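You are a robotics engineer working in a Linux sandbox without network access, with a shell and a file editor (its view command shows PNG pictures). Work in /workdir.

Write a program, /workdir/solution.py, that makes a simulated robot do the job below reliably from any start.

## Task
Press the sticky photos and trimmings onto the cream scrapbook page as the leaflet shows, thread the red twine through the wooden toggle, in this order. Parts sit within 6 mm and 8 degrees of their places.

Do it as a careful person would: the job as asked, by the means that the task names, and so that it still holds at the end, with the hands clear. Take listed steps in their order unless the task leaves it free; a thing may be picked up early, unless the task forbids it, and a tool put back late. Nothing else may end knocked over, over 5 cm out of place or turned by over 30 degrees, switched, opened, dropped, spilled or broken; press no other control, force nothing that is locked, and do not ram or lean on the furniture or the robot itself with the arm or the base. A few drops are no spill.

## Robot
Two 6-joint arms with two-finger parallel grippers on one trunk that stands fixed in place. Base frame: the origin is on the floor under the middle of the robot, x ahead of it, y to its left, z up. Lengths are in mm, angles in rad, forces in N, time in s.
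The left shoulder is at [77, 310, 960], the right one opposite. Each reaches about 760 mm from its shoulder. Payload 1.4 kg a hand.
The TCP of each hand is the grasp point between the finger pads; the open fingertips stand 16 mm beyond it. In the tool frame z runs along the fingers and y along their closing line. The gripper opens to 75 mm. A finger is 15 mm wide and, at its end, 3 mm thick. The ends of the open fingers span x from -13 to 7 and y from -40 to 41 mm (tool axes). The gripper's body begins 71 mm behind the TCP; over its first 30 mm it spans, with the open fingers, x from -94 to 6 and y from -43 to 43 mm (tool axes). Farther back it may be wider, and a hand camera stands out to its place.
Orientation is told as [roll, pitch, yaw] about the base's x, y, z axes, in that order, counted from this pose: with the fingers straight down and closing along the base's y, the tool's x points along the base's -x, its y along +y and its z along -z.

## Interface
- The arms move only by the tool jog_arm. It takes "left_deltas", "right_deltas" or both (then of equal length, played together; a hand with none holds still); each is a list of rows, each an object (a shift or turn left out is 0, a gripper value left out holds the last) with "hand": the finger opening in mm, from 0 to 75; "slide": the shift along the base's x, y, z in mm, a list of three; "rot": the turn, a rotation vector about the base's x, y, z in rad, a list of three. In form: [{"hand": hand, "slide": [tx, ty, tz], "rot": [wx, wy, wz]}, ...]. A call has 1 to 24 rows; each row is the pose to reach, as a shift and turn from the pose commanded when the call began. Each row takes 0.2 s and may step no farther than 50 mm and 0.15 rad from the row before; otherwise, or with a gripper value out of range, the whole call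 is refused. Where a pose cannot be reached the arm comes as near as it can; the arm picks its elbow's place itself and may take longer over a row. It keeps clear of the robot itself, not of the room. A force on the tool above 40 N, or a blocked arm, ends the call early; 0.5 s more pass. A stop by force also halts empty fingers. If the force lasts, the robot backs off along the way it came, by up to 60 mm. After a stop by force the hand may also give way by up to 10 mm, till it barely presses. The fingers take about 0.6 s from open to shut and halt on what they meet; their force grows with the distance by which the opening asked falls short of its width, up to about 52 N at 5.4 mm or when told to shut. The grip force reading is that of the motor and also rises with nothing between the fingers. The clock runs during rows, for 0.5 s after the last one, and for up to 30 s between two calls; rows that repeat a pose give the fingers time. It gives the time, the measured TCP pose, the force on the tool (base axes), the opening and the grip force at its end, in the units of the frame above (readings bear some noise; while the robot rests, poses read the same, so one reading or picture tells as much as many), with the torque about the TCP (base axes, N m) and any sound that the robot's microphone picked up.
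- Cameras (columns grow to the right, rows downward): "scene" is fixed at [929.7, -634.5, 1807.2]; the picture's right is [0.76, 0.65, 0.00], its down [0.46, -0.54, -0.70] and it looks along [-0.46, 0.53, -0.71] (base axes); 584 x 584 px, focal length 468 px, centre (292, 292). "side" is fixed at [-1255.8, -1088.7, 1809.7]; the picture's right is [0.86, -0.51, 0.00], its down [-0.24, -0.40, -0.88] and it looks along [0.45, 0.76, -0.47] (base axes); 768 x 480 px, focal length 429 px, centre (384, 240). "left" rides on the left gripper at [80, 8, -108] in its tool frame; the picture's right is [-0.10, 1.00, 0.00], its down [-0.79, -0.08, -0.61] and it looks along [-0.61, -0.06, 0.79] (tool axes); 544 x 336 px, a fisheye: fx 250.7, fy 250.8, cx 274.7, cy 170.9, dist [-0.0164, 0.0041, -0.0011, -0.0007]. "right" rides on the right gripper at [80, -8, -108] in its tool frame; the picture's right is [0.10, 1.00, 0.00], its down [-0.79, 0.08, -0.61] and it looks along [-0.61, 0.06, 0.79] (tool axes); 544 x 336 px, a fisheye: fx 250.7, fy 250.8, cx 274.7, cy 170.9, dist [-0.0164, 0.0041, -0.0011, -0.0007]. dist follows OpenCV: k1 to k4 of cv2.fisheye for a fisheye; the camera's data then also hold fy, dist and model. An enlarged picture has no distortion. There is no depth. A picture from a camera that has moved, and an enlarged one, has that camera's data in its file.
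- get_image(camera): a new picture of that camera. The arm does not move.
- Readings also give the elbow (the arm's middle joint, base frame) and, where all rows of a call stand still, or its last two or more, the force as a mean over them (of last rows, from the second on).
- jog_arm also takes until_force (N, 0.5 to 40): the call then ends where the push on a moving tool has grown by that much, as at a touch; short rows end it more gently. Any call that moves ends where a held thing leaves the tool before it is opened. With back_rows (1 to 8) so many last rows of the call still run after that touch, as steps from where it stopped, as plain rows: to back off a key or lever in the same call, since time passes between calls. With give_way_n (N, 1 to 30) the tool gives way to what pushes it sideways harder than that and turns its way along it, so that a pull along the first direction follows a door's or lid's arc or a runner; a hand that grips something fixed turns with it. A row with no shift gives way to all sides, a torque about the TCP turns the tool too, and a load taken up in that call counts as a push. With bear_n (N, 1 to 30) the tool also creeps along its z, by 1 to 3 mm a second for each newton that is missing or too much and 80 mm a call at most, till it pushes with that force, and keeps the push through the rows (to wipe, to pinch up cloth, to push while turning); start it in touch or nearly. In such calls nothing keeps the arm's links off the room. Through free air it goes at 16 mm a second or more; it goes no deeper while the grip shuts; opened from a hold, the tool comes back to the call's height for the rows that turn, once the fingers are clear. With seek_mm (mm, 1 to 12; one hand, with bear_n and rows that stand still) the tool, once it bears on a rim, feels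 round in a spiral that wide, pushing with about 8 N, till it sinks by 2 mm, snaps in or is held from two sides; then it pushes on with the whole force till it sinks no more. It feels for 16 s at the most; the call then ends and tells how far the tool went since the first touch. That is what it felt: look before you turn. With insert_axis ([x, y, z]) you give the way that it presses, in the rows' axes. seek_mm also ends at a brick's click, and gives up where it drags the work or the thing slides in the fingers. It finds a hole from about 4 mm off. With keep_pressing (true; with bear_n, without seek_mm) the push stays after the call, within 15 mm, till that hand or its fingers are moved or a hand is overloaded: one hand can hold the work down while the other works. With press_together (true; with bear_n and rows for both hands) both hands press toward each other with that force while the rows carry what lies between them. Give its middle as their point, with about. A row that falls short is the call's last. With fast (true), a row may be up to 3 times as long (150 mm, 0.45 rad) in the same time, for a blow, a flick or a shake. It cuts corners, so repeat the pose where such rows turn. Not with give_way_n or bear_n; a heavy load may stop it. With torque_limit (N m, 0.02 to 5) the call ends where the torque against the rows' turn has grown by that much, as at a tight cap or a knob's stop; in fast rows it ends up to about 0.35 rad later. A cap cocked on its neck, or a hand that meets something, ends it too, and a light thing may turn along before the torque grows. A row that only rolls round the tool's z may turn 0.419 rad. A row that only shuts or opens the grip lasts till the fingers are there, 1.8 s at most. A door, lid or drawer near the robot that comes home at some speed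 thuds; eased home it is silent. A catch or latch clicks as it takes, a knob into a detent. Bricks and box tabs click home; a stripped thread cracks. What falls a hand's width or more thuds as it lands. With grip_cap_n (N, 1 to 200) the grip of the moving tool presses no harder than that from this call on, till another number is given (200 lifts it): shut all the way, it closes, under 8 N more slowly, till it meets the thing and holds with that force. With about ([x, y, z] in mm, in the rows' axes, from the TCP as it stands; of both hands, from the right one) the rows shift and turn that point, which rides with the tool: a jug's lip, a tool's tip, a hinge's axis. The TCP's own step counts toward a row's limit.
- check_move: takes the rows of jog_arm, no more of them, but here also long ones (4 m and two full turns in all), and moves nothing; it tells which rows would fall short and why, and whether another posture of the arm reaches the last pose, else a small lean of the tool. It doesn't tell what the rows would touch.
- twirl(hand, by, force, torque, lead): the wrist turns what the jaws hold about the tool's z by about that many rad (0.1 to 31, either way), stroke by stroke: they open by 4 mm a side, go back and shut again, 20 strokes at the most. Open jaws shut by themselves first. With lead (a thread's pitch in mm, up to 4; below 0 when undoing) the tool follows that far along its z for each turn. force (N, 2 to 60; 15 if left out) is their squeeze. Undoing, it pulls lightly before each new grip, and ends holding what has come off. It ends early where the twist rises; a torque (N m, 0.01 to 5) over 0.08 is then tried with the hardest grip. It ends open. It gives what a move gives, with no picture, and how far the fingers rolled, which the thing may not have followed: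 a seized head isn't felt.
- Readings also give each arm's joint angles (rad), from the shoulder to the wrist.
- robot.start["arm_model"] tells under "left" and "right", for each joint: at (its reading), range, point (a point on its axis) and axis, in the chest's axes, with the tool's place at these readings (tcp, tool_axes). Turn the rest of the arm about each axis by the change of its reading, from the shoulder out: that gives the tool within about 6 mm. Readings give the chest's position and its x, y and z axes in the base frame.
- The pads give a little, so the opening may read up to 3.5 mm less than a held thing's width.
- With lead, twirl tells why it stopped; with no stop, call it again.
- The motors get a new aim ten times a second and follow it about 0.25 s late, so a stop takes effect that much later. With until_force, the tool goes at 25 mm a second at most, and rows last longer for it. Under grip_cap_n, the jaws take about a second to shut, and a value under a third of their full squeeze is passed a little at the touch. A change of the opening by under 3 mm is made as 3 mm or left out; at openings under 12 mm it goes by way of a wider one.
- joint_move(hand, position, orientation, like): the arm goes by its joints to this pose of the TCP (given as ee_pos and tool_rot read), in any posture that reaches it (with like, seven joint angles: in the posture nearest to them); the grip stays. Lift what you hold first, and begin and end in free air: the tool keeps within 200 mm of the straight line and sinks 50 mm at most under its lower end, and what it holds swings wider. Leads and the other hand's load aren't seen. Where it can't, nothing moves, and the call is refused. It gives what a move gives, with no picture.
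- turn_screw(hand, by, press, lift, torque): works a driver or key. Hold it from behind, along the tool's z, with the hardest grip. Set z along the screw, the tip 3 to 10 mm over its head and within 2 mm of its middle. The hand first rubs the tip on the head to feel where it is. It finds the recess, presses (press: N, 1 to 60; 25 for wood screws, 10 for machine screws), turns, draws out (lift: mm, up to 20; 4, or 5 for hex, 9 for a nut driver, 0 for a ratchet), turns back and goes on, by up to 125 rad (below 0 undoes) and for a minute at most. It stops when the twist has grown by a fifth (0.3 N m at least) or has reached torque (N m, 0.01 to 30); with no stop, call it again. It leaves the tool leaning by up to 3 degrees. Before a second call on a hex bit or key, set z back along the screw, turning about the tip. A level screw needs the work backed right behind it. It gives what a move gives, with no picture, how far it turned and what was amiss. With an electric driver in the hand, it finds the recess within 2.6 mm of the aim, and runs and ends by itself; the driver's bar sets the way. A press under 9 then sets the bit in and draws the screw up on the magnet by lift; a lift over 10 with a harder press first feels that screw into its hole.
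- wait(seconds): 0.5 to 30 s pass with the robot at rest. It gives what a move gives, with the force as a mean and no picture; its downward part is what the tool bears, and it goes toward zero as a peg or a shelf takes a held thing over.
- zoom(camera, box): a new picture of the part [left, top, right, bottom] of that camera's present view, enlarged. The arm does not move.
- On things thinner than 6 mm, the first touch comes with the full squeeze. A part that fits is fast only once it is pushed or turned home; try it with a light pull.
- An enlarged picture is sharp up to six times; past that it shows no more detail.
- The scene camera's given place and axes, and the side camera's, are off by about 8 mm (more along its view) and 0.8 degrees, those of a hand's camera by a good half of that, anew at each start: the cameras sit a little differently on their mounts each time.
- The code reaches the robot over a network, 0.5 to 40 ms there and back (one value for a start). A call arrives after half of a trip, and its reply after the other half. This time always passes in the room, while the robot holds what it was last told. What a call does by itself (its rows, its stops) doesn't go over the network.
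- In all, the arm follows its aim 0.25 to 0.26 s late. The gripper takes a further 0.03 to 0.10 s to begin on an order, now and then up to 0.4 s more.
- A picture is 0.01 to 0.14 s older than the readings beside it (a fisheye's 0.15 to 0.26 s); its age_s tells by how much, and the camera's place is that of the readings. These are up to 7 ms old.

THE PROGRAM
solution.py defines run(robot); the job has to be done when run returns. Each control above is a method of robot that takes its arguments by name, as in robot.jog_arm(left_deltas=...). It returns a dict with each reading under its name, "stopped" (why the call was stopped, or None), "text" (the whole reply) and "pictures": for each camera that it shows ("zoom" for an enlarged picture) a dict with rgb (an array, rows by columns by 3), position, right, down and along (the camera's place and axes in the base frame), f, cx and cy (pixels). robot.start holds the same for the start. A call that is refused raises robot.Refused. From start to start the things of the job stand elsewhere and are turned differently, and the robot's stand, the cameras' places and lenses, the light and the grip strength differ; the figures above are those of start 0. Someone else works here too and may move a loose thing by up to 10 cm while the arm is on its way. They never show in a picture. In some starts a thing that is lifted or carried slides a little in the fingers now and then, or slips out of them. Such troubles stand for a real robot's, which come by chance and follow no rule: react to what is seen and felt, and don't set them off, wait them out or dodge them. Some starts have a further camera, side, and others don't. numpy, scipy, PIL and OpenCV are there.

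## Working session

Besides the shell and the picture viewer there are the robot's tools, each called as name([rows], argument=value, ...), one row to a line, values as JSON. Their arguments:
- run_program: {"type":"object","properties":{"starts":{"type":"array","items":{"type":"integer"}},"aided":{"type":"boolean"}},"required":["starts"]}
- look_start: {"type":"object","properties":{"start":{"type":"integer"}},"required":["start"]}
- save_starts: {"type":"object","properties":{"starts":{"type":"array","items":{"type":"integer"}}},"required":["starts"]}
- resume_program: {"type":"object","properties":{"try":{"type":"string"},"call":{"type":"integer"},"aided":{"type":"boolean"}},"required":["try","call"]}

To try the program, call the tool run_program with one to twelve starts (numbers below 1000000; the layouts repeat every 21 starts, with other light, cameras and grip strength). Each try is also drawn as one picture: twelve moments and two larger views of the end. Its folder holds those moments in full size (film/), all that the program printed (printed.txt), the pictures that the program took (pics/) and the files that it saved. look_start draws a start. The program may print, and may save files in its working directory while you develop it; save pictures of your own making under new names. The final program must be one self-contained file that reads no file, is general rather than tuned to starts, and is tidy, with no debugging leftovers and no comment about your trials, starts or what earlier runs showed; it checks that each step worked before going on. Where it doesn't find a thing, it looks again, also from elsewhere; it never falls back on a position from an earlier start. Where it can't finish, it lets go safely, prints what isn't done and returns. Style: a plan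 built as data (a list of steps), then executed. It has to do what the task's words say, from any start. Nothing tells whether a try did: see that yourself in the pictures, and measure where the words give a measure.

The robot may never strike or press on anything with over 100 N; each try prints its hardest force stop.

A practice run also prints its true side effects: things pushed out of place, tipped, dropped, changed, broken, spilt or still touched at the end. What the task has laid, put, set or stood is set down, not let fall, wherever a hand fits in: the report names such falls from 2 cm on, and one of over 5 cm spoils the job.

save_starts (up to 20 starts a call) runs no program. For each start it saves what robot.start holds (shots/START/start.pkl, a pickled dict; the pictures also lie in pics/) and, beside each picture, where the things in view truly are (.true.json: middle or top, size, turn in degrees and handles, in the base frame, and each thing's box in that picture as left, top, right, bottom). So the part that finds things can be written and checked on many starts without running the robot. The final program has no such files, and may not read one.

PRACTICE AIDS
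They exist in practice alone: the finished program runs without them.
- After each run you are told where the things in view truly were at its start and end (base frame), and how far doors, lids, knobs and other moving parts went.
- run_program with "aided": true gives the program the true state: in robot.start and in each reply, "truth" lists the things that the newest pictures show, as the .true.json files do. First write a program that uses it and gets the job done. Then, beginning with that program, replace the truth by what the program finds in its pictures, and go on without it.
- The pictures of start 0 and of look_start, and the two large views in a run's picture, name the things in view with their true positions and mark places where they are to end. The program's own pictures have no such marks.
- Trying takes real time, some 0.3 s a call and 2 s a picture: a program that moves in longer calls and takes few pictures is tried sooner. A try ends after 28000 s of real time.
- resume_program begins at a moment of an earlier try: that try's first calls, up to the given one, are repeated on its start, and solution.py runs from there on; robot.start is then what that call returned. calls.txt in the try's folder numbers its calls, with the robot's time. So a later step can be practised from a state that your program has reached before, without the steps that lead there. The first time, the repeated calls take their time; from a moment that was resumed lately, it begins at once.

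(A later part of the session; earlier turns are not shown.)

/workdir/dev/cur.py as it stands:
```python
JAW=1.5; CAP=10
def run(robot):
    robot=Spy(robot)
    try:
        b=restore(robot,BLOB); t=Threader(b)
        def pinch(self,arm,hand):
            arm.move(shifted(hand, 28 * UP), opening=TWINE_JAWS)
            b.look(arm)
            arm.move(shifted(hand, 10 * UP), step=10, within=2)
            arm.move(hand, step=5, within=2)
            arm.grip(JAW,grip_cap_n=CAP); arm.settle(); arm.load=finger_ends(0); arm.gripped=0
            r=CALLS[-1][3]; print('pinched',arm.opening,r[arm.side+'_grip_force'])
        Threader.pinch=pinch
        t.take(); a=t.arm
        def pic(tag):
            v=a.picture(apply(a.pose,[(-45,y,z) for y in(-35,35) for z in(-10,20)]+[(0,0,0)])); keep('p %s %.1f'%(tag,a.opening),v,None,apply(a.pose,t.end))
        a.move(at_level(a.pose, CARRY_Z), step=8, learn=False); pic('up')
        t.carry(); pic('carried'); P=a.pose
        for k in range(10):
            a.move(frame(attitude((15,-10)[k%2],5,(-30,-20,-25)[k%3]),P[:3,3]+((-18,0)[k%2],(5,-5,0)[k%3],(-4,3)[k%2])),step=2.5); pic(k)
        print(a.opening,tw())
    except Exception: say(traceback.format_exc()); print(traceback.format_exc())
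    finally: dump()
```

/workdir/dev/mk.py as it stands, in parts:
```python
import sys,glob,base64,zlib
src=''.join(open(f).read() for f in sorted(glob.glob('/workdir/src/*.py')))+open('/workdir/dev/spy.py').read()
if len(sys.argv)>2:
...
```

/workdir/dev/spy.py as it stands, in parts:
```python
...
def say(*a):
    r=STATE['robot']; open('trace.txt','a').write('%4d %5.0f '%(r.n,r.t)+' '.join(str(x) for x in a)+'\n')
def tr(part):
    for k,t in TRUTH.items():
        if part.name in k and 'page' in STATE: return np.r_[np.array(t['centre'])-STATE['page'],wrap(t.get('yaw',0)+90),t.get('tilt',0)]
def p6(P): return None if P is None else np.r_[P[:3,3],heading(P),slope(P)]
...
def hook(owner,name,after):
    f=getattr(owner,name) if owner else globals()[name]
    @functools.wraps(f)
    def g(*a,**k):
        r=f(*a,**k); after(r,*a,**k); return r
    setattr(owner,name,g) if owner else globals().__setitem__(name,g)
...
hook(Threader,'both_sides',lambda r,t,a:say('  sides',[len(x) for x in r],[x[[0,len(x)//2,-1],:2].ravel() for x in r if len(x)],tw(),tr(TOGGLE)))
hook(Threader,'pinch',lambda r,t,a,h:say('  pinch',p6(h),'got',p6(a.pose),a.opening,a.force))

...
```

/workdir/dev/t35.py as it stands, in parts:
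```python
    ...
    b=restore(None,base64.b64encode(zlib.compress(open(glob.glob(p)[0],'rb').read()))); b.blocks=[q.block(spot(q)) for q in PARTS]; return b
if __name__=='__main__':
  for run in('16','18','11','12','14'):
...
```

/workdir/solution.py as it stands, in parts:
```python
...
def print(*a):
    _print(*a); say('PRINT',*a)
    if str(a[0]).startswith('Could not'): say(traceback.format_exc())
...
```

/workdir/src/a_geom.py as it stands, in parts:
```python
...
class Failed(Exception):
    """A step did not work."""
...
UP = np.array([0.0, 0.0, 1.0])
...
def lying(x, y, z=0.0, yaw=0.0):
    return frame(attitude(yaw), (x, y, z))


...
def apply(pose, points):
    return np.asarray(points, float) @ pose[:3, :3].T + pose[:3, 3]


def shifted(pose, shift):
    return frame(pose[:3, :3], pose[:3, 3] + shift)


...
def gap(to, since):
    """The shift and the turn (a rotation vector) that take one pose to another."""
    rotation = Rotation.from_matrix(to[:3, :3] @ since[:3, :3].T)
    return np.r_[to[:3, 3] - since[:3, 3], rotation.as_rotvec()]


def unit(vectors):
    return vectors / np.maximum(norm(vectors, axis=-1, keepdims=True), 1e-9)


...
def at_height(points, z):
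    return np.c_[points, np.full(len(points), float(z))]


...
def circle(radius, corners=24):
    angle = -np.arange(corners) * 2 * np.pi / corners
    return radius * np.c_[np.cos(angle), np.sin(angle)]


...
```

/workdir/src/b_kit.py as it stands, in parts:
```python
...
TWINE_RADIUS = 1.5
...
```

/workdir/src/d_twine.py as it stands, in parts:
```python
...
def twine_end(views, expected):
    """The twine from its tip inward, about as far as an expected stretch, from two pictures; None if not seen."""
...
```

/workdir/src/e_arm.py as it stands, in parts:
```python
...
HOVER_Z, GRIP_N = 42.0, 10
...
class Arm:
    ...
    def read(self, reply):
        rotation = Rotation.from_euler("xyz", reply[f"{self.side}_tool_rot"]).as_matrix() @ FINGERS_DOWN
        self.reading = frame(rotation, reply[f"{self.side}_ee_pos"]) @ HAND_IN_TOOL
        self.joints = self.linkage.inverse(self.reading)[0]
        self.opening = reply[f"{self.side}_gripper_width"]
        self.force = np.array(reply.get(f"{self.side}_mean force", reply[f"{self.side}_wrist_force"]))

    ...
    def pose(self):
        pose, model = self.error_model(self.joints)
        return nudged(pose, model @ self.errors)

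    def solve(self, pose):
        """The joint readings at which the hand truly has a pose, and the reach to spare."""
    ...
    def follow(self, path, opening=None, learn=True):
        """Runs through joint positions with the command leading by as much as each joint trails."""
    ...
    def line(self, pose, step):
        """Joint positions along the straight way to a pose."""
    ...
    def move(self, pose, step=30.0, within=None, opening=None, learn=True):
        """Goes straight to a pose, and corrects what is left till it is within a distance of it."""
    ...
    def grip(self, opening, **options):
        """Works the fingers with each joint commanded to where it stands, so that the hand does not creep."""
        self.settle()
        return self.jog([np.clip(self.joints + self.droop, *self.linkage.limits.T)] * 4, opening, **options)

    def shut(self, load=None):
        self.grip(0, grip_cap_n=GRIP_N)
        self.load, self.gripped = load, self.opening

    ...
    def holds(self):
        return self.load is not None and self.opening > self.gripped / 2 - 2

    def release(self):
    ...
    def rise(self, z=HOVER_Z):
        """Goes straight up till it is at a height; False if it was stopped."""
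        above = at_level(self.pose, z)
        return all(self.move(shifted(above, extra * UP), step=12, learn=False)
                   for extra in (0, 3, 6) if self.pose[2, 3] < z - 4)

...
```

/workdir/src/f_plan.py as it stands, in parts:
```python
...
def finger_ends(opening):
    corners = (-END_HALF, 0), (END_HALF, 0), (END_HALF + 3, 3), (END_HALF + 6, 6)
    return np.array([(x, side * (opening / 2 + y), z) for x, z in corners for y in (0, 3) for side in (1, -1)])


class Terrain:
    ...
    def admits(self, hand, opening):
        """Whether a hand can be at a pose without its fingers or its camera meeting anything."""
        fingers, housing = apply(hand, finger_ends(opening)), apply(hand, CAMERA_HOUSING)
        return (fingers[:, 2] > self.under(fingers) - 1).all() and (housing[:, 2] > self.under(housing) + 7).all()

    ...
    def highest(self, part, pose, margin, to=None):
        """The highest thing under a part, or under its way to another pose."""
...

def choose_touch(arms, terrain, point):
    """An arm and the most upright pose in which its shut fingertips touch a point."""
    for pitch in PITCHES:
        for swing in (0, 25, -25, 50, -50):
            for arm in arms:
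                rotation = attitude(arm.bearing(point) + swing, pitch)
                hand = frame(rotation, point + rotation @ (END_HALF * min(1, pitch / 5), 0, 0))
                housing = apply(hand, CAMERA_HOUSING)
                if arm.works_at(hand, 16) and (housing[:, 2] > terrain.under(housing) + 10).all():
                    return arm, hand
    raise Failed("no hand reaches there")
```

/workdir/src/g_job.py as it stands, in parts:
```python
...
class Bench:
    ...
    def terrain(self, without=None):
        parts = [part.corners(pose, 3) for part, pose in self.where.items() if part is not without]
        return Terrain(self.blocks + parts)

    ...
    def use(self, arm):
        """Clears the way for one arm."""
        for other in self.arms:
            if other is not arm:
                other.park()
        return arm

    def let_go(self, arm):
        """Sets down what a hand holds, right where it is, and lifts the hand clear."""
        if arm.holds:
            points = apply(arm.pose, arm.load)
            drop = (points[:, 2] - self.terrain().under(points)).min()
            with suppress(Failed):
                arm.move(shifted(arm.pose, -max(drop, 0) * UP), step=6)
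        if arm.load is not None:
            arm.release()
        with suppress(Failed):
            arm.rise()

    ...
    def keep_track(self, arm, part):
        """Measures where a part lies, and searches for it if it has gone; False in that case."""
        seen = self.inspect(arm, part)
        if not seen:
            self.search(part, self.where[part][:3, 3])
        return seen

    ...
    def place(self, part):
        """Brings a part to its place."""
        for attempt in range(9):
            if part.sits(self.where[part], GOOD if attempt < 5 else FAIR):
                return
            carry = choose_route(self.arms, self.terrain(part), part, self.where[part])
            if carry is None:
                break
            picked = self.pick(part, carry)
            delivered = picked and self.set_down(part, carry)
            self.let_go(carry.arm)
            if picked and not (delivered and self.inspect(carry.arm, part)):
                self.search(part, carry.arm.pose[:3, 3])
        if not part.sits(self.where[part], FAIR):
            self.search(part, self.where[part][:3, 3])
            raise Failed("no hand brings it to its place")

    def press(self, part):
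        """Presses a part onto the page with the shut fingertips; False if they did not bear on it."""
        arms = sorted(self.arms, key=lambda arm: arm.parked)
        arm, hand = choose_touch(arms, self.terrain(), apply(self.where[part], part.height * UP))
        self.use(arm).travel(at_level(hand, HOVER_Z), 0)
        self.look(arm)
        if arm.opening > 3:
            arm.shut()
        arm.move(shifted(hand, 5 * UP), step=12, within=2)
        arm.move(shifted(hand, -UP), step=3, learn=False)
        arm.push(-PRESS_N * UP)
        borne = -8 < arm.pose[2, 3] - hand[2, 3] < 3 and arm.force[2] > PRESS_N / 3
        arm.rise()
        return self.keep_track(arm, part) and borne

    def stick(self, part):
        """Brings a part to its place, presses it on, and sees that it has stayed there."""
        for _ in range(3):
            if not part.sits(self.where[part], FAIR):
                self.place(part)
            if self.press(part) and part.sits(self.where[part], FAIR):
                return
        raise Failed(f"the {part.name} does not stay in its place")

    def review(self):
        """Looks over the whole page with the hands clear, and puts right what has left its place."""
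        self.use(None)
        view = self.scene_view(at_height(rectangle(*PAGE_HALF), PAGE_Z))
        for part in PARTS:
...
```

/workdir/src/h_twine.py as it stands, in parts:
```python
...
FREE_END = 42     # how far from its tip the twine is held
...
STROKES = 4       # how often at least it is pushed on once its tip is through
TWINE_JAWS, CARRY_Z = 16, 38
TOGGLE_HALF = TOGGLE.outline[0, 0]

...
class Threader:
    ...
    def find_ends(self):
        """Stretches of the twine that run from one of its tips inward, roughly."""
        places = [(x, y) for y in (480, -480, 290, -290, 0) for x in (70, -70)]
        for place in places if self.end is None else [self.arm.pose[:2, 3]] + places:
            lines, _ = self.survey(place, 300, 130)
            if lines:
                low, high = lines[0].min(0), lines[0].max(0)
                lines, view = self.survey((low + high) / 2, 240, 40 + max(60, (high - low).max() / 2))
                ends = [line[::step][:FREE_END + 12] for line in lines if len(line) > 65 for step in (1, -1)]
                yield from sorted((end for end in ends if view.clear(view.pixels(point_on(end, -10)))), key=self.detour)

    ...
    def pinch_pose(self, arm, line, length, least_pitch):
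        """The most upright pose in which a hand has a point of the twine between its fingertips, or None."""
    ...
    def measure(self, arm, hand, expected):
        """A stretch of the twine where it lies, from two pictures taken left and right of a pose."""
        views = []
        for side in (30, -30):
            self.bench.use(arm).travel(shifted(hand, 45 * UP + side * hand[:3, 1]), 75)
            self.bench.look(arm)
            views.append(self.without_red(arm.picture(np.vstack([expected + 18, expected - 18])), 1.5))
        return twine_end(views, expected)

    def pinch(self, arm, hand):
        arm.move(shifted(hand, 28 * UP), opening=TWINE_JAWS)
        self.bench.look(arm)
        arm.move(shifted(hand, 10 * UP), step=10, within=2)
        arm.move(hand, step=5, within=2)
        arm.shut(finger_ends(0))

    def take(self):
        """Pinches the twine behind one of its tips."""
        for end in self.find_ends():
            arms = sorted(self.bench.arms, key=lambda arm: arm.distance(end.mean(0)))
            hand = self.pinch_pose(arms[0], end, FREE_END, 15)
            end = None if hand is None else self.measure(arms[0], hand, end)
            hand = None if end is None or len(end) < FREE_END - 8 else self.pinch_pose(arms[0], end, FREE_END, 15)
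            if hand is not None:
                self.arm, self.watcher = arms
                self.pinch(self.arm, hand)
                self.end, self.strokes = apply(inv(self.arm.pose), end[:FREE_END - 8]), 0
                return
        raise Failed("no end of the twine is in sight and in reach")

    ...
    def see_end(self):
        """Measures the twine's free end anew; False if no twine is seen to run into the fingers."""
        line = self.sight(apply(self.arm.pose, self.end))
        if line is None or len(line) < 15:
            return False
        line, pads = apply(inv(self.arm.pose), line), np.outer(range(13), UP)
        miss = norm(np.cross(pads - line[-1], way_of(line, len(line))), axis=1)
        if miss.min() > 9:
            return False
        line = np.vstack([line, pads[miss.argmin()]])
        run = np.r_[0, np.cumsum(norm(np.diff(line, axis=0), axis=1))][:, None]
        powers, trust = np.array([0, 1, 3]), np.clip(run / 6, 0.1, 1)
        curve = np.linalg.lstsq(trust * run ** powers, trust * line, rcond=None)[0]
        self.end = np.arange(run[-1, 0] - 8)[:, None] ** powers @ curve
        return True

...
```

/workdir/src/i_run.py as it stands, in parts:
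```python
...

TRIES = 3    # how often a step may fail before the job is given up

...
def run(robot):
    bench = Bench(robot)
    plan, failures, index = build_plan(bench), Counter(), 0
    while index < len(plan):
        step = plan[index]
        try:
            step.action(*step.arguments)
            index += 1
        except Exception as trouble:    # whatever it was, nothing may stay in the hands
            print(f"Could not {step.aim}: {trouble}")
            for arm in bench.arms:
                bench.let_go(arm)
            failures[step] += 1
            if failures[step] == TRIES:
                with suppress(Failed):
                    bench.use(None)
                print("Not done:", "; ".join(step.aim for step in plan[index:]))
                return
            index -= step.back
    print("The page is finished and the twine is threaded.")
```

```bash
cd /workdir && python - <<'E'
def sub(f,a,b):
    s=open(f).read(); assert s.count(a)==1,(f,a,s.count(a)); open(f,'w').write(s.replace(a,b))
f='src/e_arm.py'
sub(f,'''    def shut(self, load=None):
        self.grip(0, grip_cap_n=GRIP_N)
''','''    def shut(self, load=None, force=GRIP_N):
        self.grip(0, grip_cap_n=force)
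''')
sub(f,'''        return self.load is not None and self.opening > self.gripped / 2 - 2
''','''        return self.load is not None and self.opening > self.gripped / 3
''')
f='src/h_twine.py'
sub(f,'''TWINE_JAWS, CARRY_Z = 16, 38
''','''TWINE_N = 5       # a harder grip kinks it
TWINE_JAWS, CARRY_Z = 17, 38
''')
sub(f,'''    def pinch(self, arm, hand):
''','''    def pinch(self, arm, hand):
        """Takes the twine lightly; False if the fingers do not halt on it."""
''')
sub(f,'''        arm.shut(finger_ends(0))
''','''        for again in range(5):
            if again:
                arm.grip(TWINE_JAWS + again)
            arm.shut(finger_ends(0), TWINE_N)
            if arm.opening > 0.4:
                return arm.opening < 3 * TWINE_RADIUS
        return False
''')
sub(f,'''        return twine_end(views, expected)

    def pinch''','''        line = twine_end(views, expected)
        if line is None or not -12 < len(line) - FREE_END < 30 or np.abs(line[:, 2] - expected[0, 2]).max() > 22:
            return None
        return line

    def pinch''')
sub(f,'''        """A stretch of the twine where it lies, from two pictures taken left and right of a pose."""
''','''        """A stretch of the twine where it lies, from two pictures taken left and right of a pose; or None."""
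''')
sub(f,'''            hand = None if end is None or len(end) < FREE_END - 8 else self.pinch_pose(arms[0], end, FREE_END, 15)
            if hand is not None:
                self.arm, self.watcher = arms
                self.pinch(self.arm, hand)
                self.end, self.strokes = apply(inv(self.arm.pose), end[:FREE_END - 8]), 0
                return
''','''            hand = None if end is None else self.pinch_pose(arms[0], end, FREE_END, 15)
            if hand is not None:
                self.arm, self.watcher = arms
                if not self.pinch(self.arm, hand):
                    raise Failed("the fingers have missed the twine")
                self.end, self.strokes = apply(inv(self.arm.pose), end[:FREE_END - 8]), 0
                return
''')
sub(f,'''        if line is None or len(line) < 15:
            return False
''','''        if line is None or len(line) < 15 or not self.arm.holds:
            return False
''')
sub(f,'''        if miss.min() > 9:
''','''        if miss.min() > 15:
''')
f='src/g_job.py'
sub(f,'''            if carry is None:
                break
            picked''','''            if carry is None:
                if not self.slide(part):
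                    break
                continue
            picked''')
sub(f,'''            raise Failed("no hand brings it to its place")

    def press(self, part):
        """Presses a part onto the page with the shut fingertips; False if they did not bear on it."""
''','''            raise Failed(f"no hand brings the {part.name} to its place")

    def touch(self, part):
        """Sets a hand's shut fingertips on the middle of a part; gives the arm and the pose meant for the hand."""
''')
sub(f,'''        arm.move(shifted(hand, -UP), step=3, learn=False)
        arm.push''','''        arm.move(shifted(hand, -UP), step=3, learn=False)
        return arm, hand

    def slide(self, part):
        """Slides a part that is hemmed in, by its top, to where it can be pinched; False if there is no such way."""
        shift = choose_slide(self.arms, self.terrain(part), part, self.where[part])
        if shift is not None:
            arm, hand = self.touch(part)
            arm.move(shifted(hand, -8 * UP), step=3, learn=False)
            arm.follow([arm.solve(shifted(hand, share * shift - 8 * UP))[0] for share in np.linspace(0, 1, 12)],
                       learn=False)
            arm.rise()
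            self.keep_track(arm, part)
        return shift is not None

    def press(self, part):
        """Presses a part onto the page; False if the fingertips did not bear on it."""
        arm, hand = self.touch(part)
        arm.push''')
f='src/f_plan.py'
sub(f,'''def choose_touch(''','''def choose_slide(arms, terrain, part, pose):
    """The shortest shift that takes a part, past nothing higher, to where it has room all round; or None."""
    for distance in (15, 25, 40, 60):
        for shift in sorted(at_height(circle(distance, 16), 0), key=lambda shift: -shift @ gap(part.target, pose)[:3]):
            goal = shifted(pose, shift)
            in_the_way = terrain.highest(part, shifted(pose, 4 * unit(shift)), -3, goal) > pose[2, 3] + 1.5
            if not in_the_way and any(terrain.admits(goal @ lying(x, y, part.pinch, yaw), width + 20)
                                      for x, y, yaw, width in part.holds):
                return shift
    return None


def choose_touch(''')
sub(f,"takes a part, past nothing higher, to where it has room all round","takes a part, past nothing higher, to where fingers have room beside it")
sub('src/i_run.py','TRIES = 3 ','TRIES = 4 ')
s=open('dev/spy.py').read()
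s=s.replace("hook(Threader,'pinch',lambda r,t,a,h:say('  pinch',p6(h)","hook(Bench,'slide',lambda r,b,p:say('  slid',r,p6(b.where[p]),tr(p)))\nhook(None,'choose_slide',lambda r,*a:say('  slide',r))\nhook(Threader,'pinch',lambda r,t,a,h:say('  pinch',r,CALLS[-1][3].get(a.side+'_grip_force'),p6(h)")
open('dev/spy.py','w').write(s)
E
ls runs/037_start23/cp_*; (echo "ONLY=None; FROM='check the page before'"; cat dev/x7.py) > dev/cur.py; python dev/mk.py dev/cur.py 'runs/037_start23/cp_*green*'
```

```text
runs/037_start23/cp_106_lighthouse.pkl
runs/037_start23/cp_151_pier.pkl
runs/037_start23/cp_202_wheel.pkl
runs/037_start23/cp_247_fair.pkl
runs/037_start23/cp_288_journaling.pkl
runs/037_start23/cp_338_yellow.pkl
runs/037_start23/cp_409_pink.pkl
runs/037_start23/cp_464_title.pkl
runs/037_start23/cp_508_wooden.pkl
runs/037_start23/cp_556_blue.pkl
runs/037_start23/cp_595_green.pkl
122175
```

resume_program(try="037_start23", call=595, aided=true)

```text
start 23: the program did not end by itself; ended at 852 s after 196 calls; force stops 0; side effects: sp wheel is still touched; picture: runs/042_start23/film.png
truly, at the start (base frame, mm): big wheel photo middle [545.0, 95.0, 766.0], turned -90.0 degrees; pier photo middle [545.0, -335.0, 766.0], turned -90.0 degrees; lighthouse photo middle [545.0, 190.0, 766.0], turned -90.0 degrees; title banner middle [450.0, 150.0, 766.0], turned -90.0 degrees; journaling tag middle [355.0, -420.0, 766.0], turned -90.0 degrees; fair ticket middle [560.0, -430.0, 766.0], turned -90.0 degrees; pink heart middle [484.0, -425.0, 766.0], turned -90.0 degrees; yellow star middle [442.0, -335.0, 766.0], turned -90.0 degrees; stitched green button middle [355.0, -325.0, 766.0], turned -90.0 degrees; stitched blue button middle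 [370.0, 190.0, 766.0], turned -90.0 degrees; wooden toggle middle [370.0, 100.0, 772.0], turned -90.0 degrees; red twine middle [562.0, 362.0, 745.0]; scrapbook page middle [445.0, -120.0, 755.0], turned -90.0 degrees; black project board middle [445.0, -120.0, 751.0], turned -90.0 degrees
truly, at the end (base frame, mm): big wheel photo middle [468.0, -67.0, 759.0], turned -91.0 degrees; pier photo middle [466.0, -122.0, 759.0], turned -91.0 degrees; lighthouse photo middle [459.0, -211.0, 760.0], turned -96.0 degrees; title banner middle [553.0, -120.0, 759.0], turned -90.0 degrees; journaling tag middle [360.0, -207.0, 759.0], turned -98.0 degrees; fair ticket middle [382.0, -122.0, 759.0], turned -98.0 degrees; pink heart middle [553.0, -3.0, 759.0], turned -78.0 degrees; yellow star middle [552.0, -234.0, 759.0], turned -90.0 degrees; stitched green button middle [335.0, -120.0, 760.0], turned -90.0 degrees; stitched blue button middle [359.0, -224.0, 767.0], turned -94.0 degrees; wooden toggle middle [364.0, -33.0, 766.0], turned -90.0 degrees; red twine middle [562.0, 362.0, 745.0]; scrapbook page middle [444.0, -119.0, 755.0], turned -90.0 degrees; black project board middle [445.0, -120.0, 751.0], turned -90.0 degrees; page leaflet middle [748.0, -67.0, 873.0], turned -95.0 degrees
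Could not check the page before threading: no hand brings the big wheel photo to its place
```

```bash
cd /workdir; grep -v "^ *File\|^    " runs/042_start23/trace.txt | cut -c1-150 | head -30; sort -t= -k3 -n -r runs/042_start23/progress.txt | head -3; tail -3 runs/042_start23/progress.txt; ls -la --time-style=full-iso runs/042_start23 | head -20; uptime
```

```text
   2   615   rest lighthouse photo [ 15.1 -91.6   2.   -6.    0. ] true [ 14. -92.   6.  -6.   0.]
   2   615   rest pier photo [22.2 -2.5  2.  -1.   0. ] true [21. -2.  5. -1.  0.]
   2   615   rest big wheel photo None true [23. 52.  5. -1.  0.]
   7   621   rest big wheel photo [23.1 52.3  2.3 -1.   0.2] true [23. 52.  5. -1.  0.]
   7   621 route None big wheel photo
   7   621   slide [-9.6 23.1  0. ]
  28   645   rest big wheel photo [23.2 52.3  2.2 -1.   0.1] true [23. 52.  5. -1.  0.]
  28   645   slid True [23.2 52.3  2.2 -1.   0.1] [23. 52.  5. -1.  0.]
  28   645 route None big wheel photo
  28   645   slide [-9.6 23.1  0. ]
  40   660   rest big wheel photo [23.2 52.4  2.2 -1.   0.1] true [23. 52.  5. -1.  0.]
  40   660   slid True [23.2 52.4  2.2 -1.   0.1] [23. 52.  5. -1.  0.]
  40   660 route None big wheel photo
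  40   660   slide [-9.6 23.1  0. ]
  53   676   rest big wheel photo [23.4 52.4  2.2 -1.1  0. ] true [23. 52.  5. -1.  0.]
  53   676   slid True [23.4 52.4  2.2 -1.1  0. ] [23. 52.  5. -1.  0.]
  53   676 route None big wheel photo
  53   676   slide [-9.6 23.1  0. ]
  69   695   rest big wheel photo [23.8 52.4  2.  -1.1  0.2] true [23. 52.  5. -1.  0.]
  69   695   slid True [23.8 52.4  2.  -1.1  0.2] [23. 52.  5. -1.  0.]
  69   695 route None big wheel photo
  69   695   slide [-9.6 23.1  0. ]
  81   710   rest big wheel photo [23.3 52.5  2.2 -1.   0.1] true [23. 52.  5. -1.  0.]
  81   710   slid True [23.3 52.5  2.2 -1.   0.1] [23. 52.  5. -1.  0.]
  81   710 route None big wheel photo
  81   710   slide [-9.6 23.1  0. ]
  98   730   rest big wheel photo [23.8 52.4  2.  -1.1  0.2] true [23. 52.  5. -1.  0.]
  98   730   slid True [23.8 52.4  2.  -1.1  0.2] [23. 52.  5. -1.  0.]
  98   730 route None big wheel photo
  98   730   slide [-9.6 23.1  0. ]
181 jog_arm t=833.5 real=366.6
155 jog_arm t=802.5 real=357.5
151 jog_arm t=797.0 real=328.2
193 wait t=845.8 real=114.3
194 jog_arm t=846.9 real=173.4
195 jog_arm t=848.4 real=180.6
total 1416
drwxr-xr-x  4 agent agent    4096 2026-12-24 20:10:22.890190400 +0000 .
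drwxr-xr-x 73 agent agent    4096 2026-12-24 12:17:37.336993988 +0000 ..
-rw-r--r--  1 agent agent   14752 1970-01-01 00:00:00.000000000 +0000 calls.txt
drwxr-xr-x  2 agent agent    4096 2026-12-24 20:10:22.862190398 +0000 film
-rw-r--r--  1 agent agent 1262815 1970-01-01 00:00:00.000000000 +0000 film.png
drwxr-xr-x  2 agent agent    4096 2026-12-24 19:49:09.783569809 +0000 pics
-rw-r--r--  1 agent agent      91 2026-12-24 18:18:57.717908430 +0000 printed.txt
-rw-r--r--  1 agent agent    5549 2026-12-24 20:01:46.589833839 +0000 progress.txt
-rw-r--r--  1 agent agent  122175 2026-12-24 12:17:37.342514889 +0000 solution.py
-rw-r--r--  1 agent agent    4831 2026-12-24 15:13:44.050268152 +0000 start.pkl
-rw-r--r--  1 agent agent    4262 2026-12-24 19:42:19.950119416 +0000 trace.txt
 20:10:51 up 21:52,  0 users,  load average: 0.00, 0.00, 0.00
```

```bash
cd /workdir && cp src_bak3/f_plan.py src/f_plan.py && python - <<'E'
def sub(f,a,b):
    s=open(f).read(); assert s.count(a)==1,(f,a,s.count(a)); open(f,'w').write(s.replace(a,b))
f='src/g_job.py'
s=open(f).read(); a=s.index('    def slide(self'); b=s.index('    def press(self'); open(f,'w').write(s[:a]+s[b:])
sub(f,'''                if not self.slide(part):
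                    break
                continue
''','''                break
''')
sub('src/e_arm.py','self.gripped / 3','self.gripped / 2 - 2')
f='src/h_twine.py'
sub(f,'''"""Takes the twine lightly; False if the fingers do not halt on it."""''','''"""Takes the twine lightly, and grips anew if the fingers have not halted on it."""''')
sub(f,'''        for again in range(5):''','''        for again in range(4):''')
sub(f,'''                return arm.opening < 3 * TWINE_RADIUS
        return False
''','''                return
''')
sub(f,'''                if not self.pinch(self.arm, hand):
                    raise Failed("the fingers have missed the twine")
''','''                self.pinch(self.arm, hand)
                if self.arm.opening > 4 * TWINE_RADIUS:
                    raise Failed("something else is between the fingers")
''')
sub(f,' or not self.arm.holds:',':')
sub(f,'miss.min() > 15','miss.min() > 12')
sub(f,'not -12 < len(line)','not -9 < len(line)')
sub(f,'[self.arm.pose[:2, 3]] + places','[apply(self.hole, (60, 0, 0))[:2]] + places')
f='src/i_run.py'
sub(f,'''            failures[step] += 1
            if failures[step] == TRIES:
                with suppress(Failed):
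                    bench.use(None)
''','''            with suppress(Failed):
                bench.use(None)
            failures[step] += 1
            if failures[step] == TRIES:
''')
import glob
text='\n\n\n'.join(open(p).read().strip('\n') for p in sorted(glob.glob('src/*.py')))+'\n'
open('solution.py','w').write(text); open('final_a.py','w').write(text)
exec(compile(text,'solution.py','exec'),{'__name__':'x'})
print(len(text.splitlines()),max(map(len,text.splitlines())))
import re
for name in re.findall(r'^(?:def|class) (\w+)|^    def (\w+)',text,re.M):
    n=name[0] or name[1]
    if len(re.findall(r'\b'+n+r'\b',text))<2: print('unused',n)
E
python -m pyflakes solution.py 2>&1 | head; diff <(cat src_bak3/*.py) <(cat src/*.py) | grep '^[<>]' | cut -c1-130 | head -90
for r in 035 037; do ls -l --time-style=+%H:%M runs/${r}_start*/solution.py | awk '{print $6}' | sort | sed -n '1p;$p' | tr '\n' ' '; echo -n " end: "; ls -l --time-style=+%H:%M runs/${r}_start*/progress.txt | awk '{print $6}' | sort | tr '\n' ' '; echo; done
```

```text
1727 120
python3.13: No module named pyflakes
> SLACK = 5.0                                                    # reach left unused: a straight arm is unsteady
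<     def inverse(self, pose):
<         """The joints for a pose, elbow up, and the reach to spare (below zero if it falls short)."""
>     def inverse(self, pose, slack=0.0):
>         """The joints for a pose, elbow up and short of full stretch by some slack, and the reach to spare."""
<         cosine = (span @ span - upper @ upper - fore @ fore) / (2 * norm(upper) * norm(fore))
>         stretch = min(norm(span), norm(upper) + norm(fore) - slack)
>         cosine = (stretch ** 2 - upper @ upper - fore @ fore) / (2 * norm(upper) * norm(fore))
<         joints, spare = self.linkage.inverse(self.board @ pose)
>         joints, spare = self.linkage.inverse(self.board @ pose, SLACK)
<             joints, spare = self.linkage.inverse(self.board @ nudged(pose, -self.error_model(joints)[1] @ self.errors))
>             reading = nudged(pose, -self.error_model(joints)[1] @ self.errors)
>             joints, spare = self.linkage.inverse(self.board @ reading, SLACK)
<         if min(spare) < -8:
>         if spare[-1] < -8 or min(spare) < -25:
<     def shut(self, load=None):
<         self.grip(0, grip_cap_n=GRIP_N)
>     def shut(self, load=None, force=GRIP_N):
>         self.grip(0, grip_cap_n=force)
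<         if self.pose[2, 3] < z - 4:
<             self.move(at_level(self.pose, z), step=12, learn=False)
>         """Goes straight up till it is at a height; False if it was stopped."""
>         above = at_level(self.pose, z)
>         return all(self.move(shifted(above, extra * UP), step=12, learn=False)
>                    for extra in (0, 3, 6) if self.pose[2, 3] < z - 4)
<         if not (arm.reaches(hand, 2) and self.terrain(part).admits(shifted(hand, UP), carry.opening - 4)):
>         if not (arm.reaches(hand, SLACK) and self.terrain(part).admits(shifted(hand, UP), carry.opening - 4)):
<         level = max(terrain.highest(part, start, 10, carry.target), REST_Z) + 12
>         level = max(terrain.highest(part, start, 10, carry.target), REST_Z) + 15
<         lifted = arm.move(shifted(arm.pose, (level - start[2, 3]) * UP), step=12, learn=False)
>         lifted = arm.rise(arm.pose[2, 3] + level - start[2, 3])
<             if carry.arm.works_at(aim, 3) and terrain.admits(aim, carry.width):
>             if carry.arm.reaches(aim, SLACK) and terrain.admits(aim, carry.width):
<             raise Failed("no hand brings it to its place")
>             raise Failed(f"no hand brings the {part.name} to its place")
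<     def press(self, part):
<         """Presses a part onto the page with the shut fingertips; False if they did not bear on it."""
>     def touch(self, part):
>         """Sets a hand's shut fingertips on the middle of a part; gives the arm and the pose meant for the hand."""
>         return arm, hand
> 
>     def press(self, part):
>         """Presses a part onto the page; False if the fingertips did not bear on it."""
>         arm, hand = self.touch(part)
< TWINE_JAWS, CARRY_Z = 16, 38
> TWINE_N = 5       # a harder grip kinks it
> TWINE_JAWS, CARRY_Z = 17, 38
<         for place in places if self.end is None else [self.arm.pose[:2, 3]] + places:
>         for place in places if self.end is None else [apply(self.hole, (60, 0, 0))[:2]] + places:
<         """A stretch of the twine where it lies, from two pictures taken left and right of a pose."""
>         """A stretch of the twine where it lies, from two pictures taken left and right of a pose; or None."""
<         return twine_end(views, expected)
>         line = twine_end(views, expected)
>         if line is None or not -9 < len(line) - FREE_END < 30 or np.abs(line[:, 2] - expected[0, 2]).max() > 22:
>             return None
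>         return line
>         """Takes the twine lightly, and grips anew if the fingers have not halted on it."""
<         arm.shut(finger_ends(0))
>         for again in range(4):
>             if again:
>                 arm.grip(TWINE_JAWS + again)
>             arm.shut(finger_ends(0), TWINE_N)
>             if arm.opening > 0.4:
>                 return
<             hand = None if end is None or len(end) < FREE_END - 8 else self.pinch_pose(arms[0], end, FREE_END, 15)
>             hand = None if end is None else self.pinch_pose(arms[0], end, FREE_END, 15)
>                 if self.arm.opening > 4 * TWINE_RADIUS:
>                     raise Failed("something else is between the fingers")
<         if miss.min() > 9:
>         if miss.min() > 12:
< TRIES = 3    # how often a step may fail before the job is given up
> TRIES = 4    # how often a step may fail before the job is given up
>             with suppress(Failed):
>                 bench.use(None)
<                 with suppress(Failed):
<                     bench.use(None)
06:19 06:20  end: 06:35 06:50 06:51 06:52 06:52 06:54 06:58 07:02 07:05 07:11 07:11 07:17 
07:33 07:35  end: 07:48 07:51 07:54 07:57 08:02 08:03 08:07 08:08 08:46 11:27 
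```

```bash
cd /workdir && cmp solution.py final_a.py && echo same && wc -l solution.py && python -m py_compile solution.py && echo ok; nproc
```

```text
same
1727 solution.py
ok
2
```

run_program(starts=[20])

```text
start 20: the program ran to its end; ended at 849 s after 805 calls; force stops 0; side effects: none; picture: runs/043_start20/film.png
truly, at the start (base frame, mm): big wheel photo middle [495.0, 45.0, 766.0], turned -90.0 degrees; pier photo middle [495.0, -385.0, 766.0], turned -90.0 degrees; lighthouse photo middle [495.0, 140.0, 766.0], turned -90.0 degrees; title banner middle [400.0, 100.0, 766.0], turned -90.0 degrees; journaling tag middle [305.0, -470.0, 766.0], turned -90.0 degrees; fair ticket middle [510.0, -480.0, 766.0], turned -90.0 degrees; pink heart middle [434.0, -475.0, 766.0], turned -90.0 degrees; yellow star middle [392.0, -385.0, 766.0], turned -90.0 degrees; stitched green button middle [305.0, -375.0, 766.0], turned -90.0 degrees; stitched blue button middle [320.0, 140.0, 766.0], turned -90.0 degrees; wooden toggle middle [320.0, 50.0, 772.0], turned -90.0 degrees; red twine middle [512.0, 312.0, 745.0]; scrapbook page middle [395.0, -170.0, 755.0], turned -90.0 degrees; black project board middle [395.0, -170.0, 751.0], turned -90.0 degrees
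truly, at the end (base frame, mm): big wheel photo middle [408.0, -80.0, 759.0], turned -84.0 degrees; pier photo middle [417.0, -170.0, 760.0], turned -90.0 degrees; lighthouse photo middle [409.0, -262.0, 760.0], turned -96.0 degrees; title banner middle [501.0, -171.0, 759.0], turned -90.0 degrees; journaling tag middle [310.0, -259.0, 759.0], turned -98.0 degrees; fair ticket middle [332.0, -171.0, 759.0], turned -98.0 degrees; pink heart middle [501.0, -55.0, 759.0], turned -78.0 degrees; yellow star middle [505.0, -285.0, 760.0], turned -90.0 degrees; stitched green button middle [282.0, -170.0, 760.0], turned -90.0 degrees; stitched blue button middle [308.0, -274.0, 767.0], turned -93.0 degrees; wooden toggle middle [314.0, -84.0, 766.0], turned -91.0 degrees; red twine middle [316.0, -68.0, 761.0]; scrapbook page middle [394.0, -170.0, 755.0], turned -90.0 degrees; black project board middle [395.0, -170.0, 751.0], turned -90.0 degrees
The page is finished and the twine is threaded.
```

```bash
cd /workdir && cat runs/043_start20/printed.txt | tail -20
```

```text
The page is finished and the twine is threaded.
```

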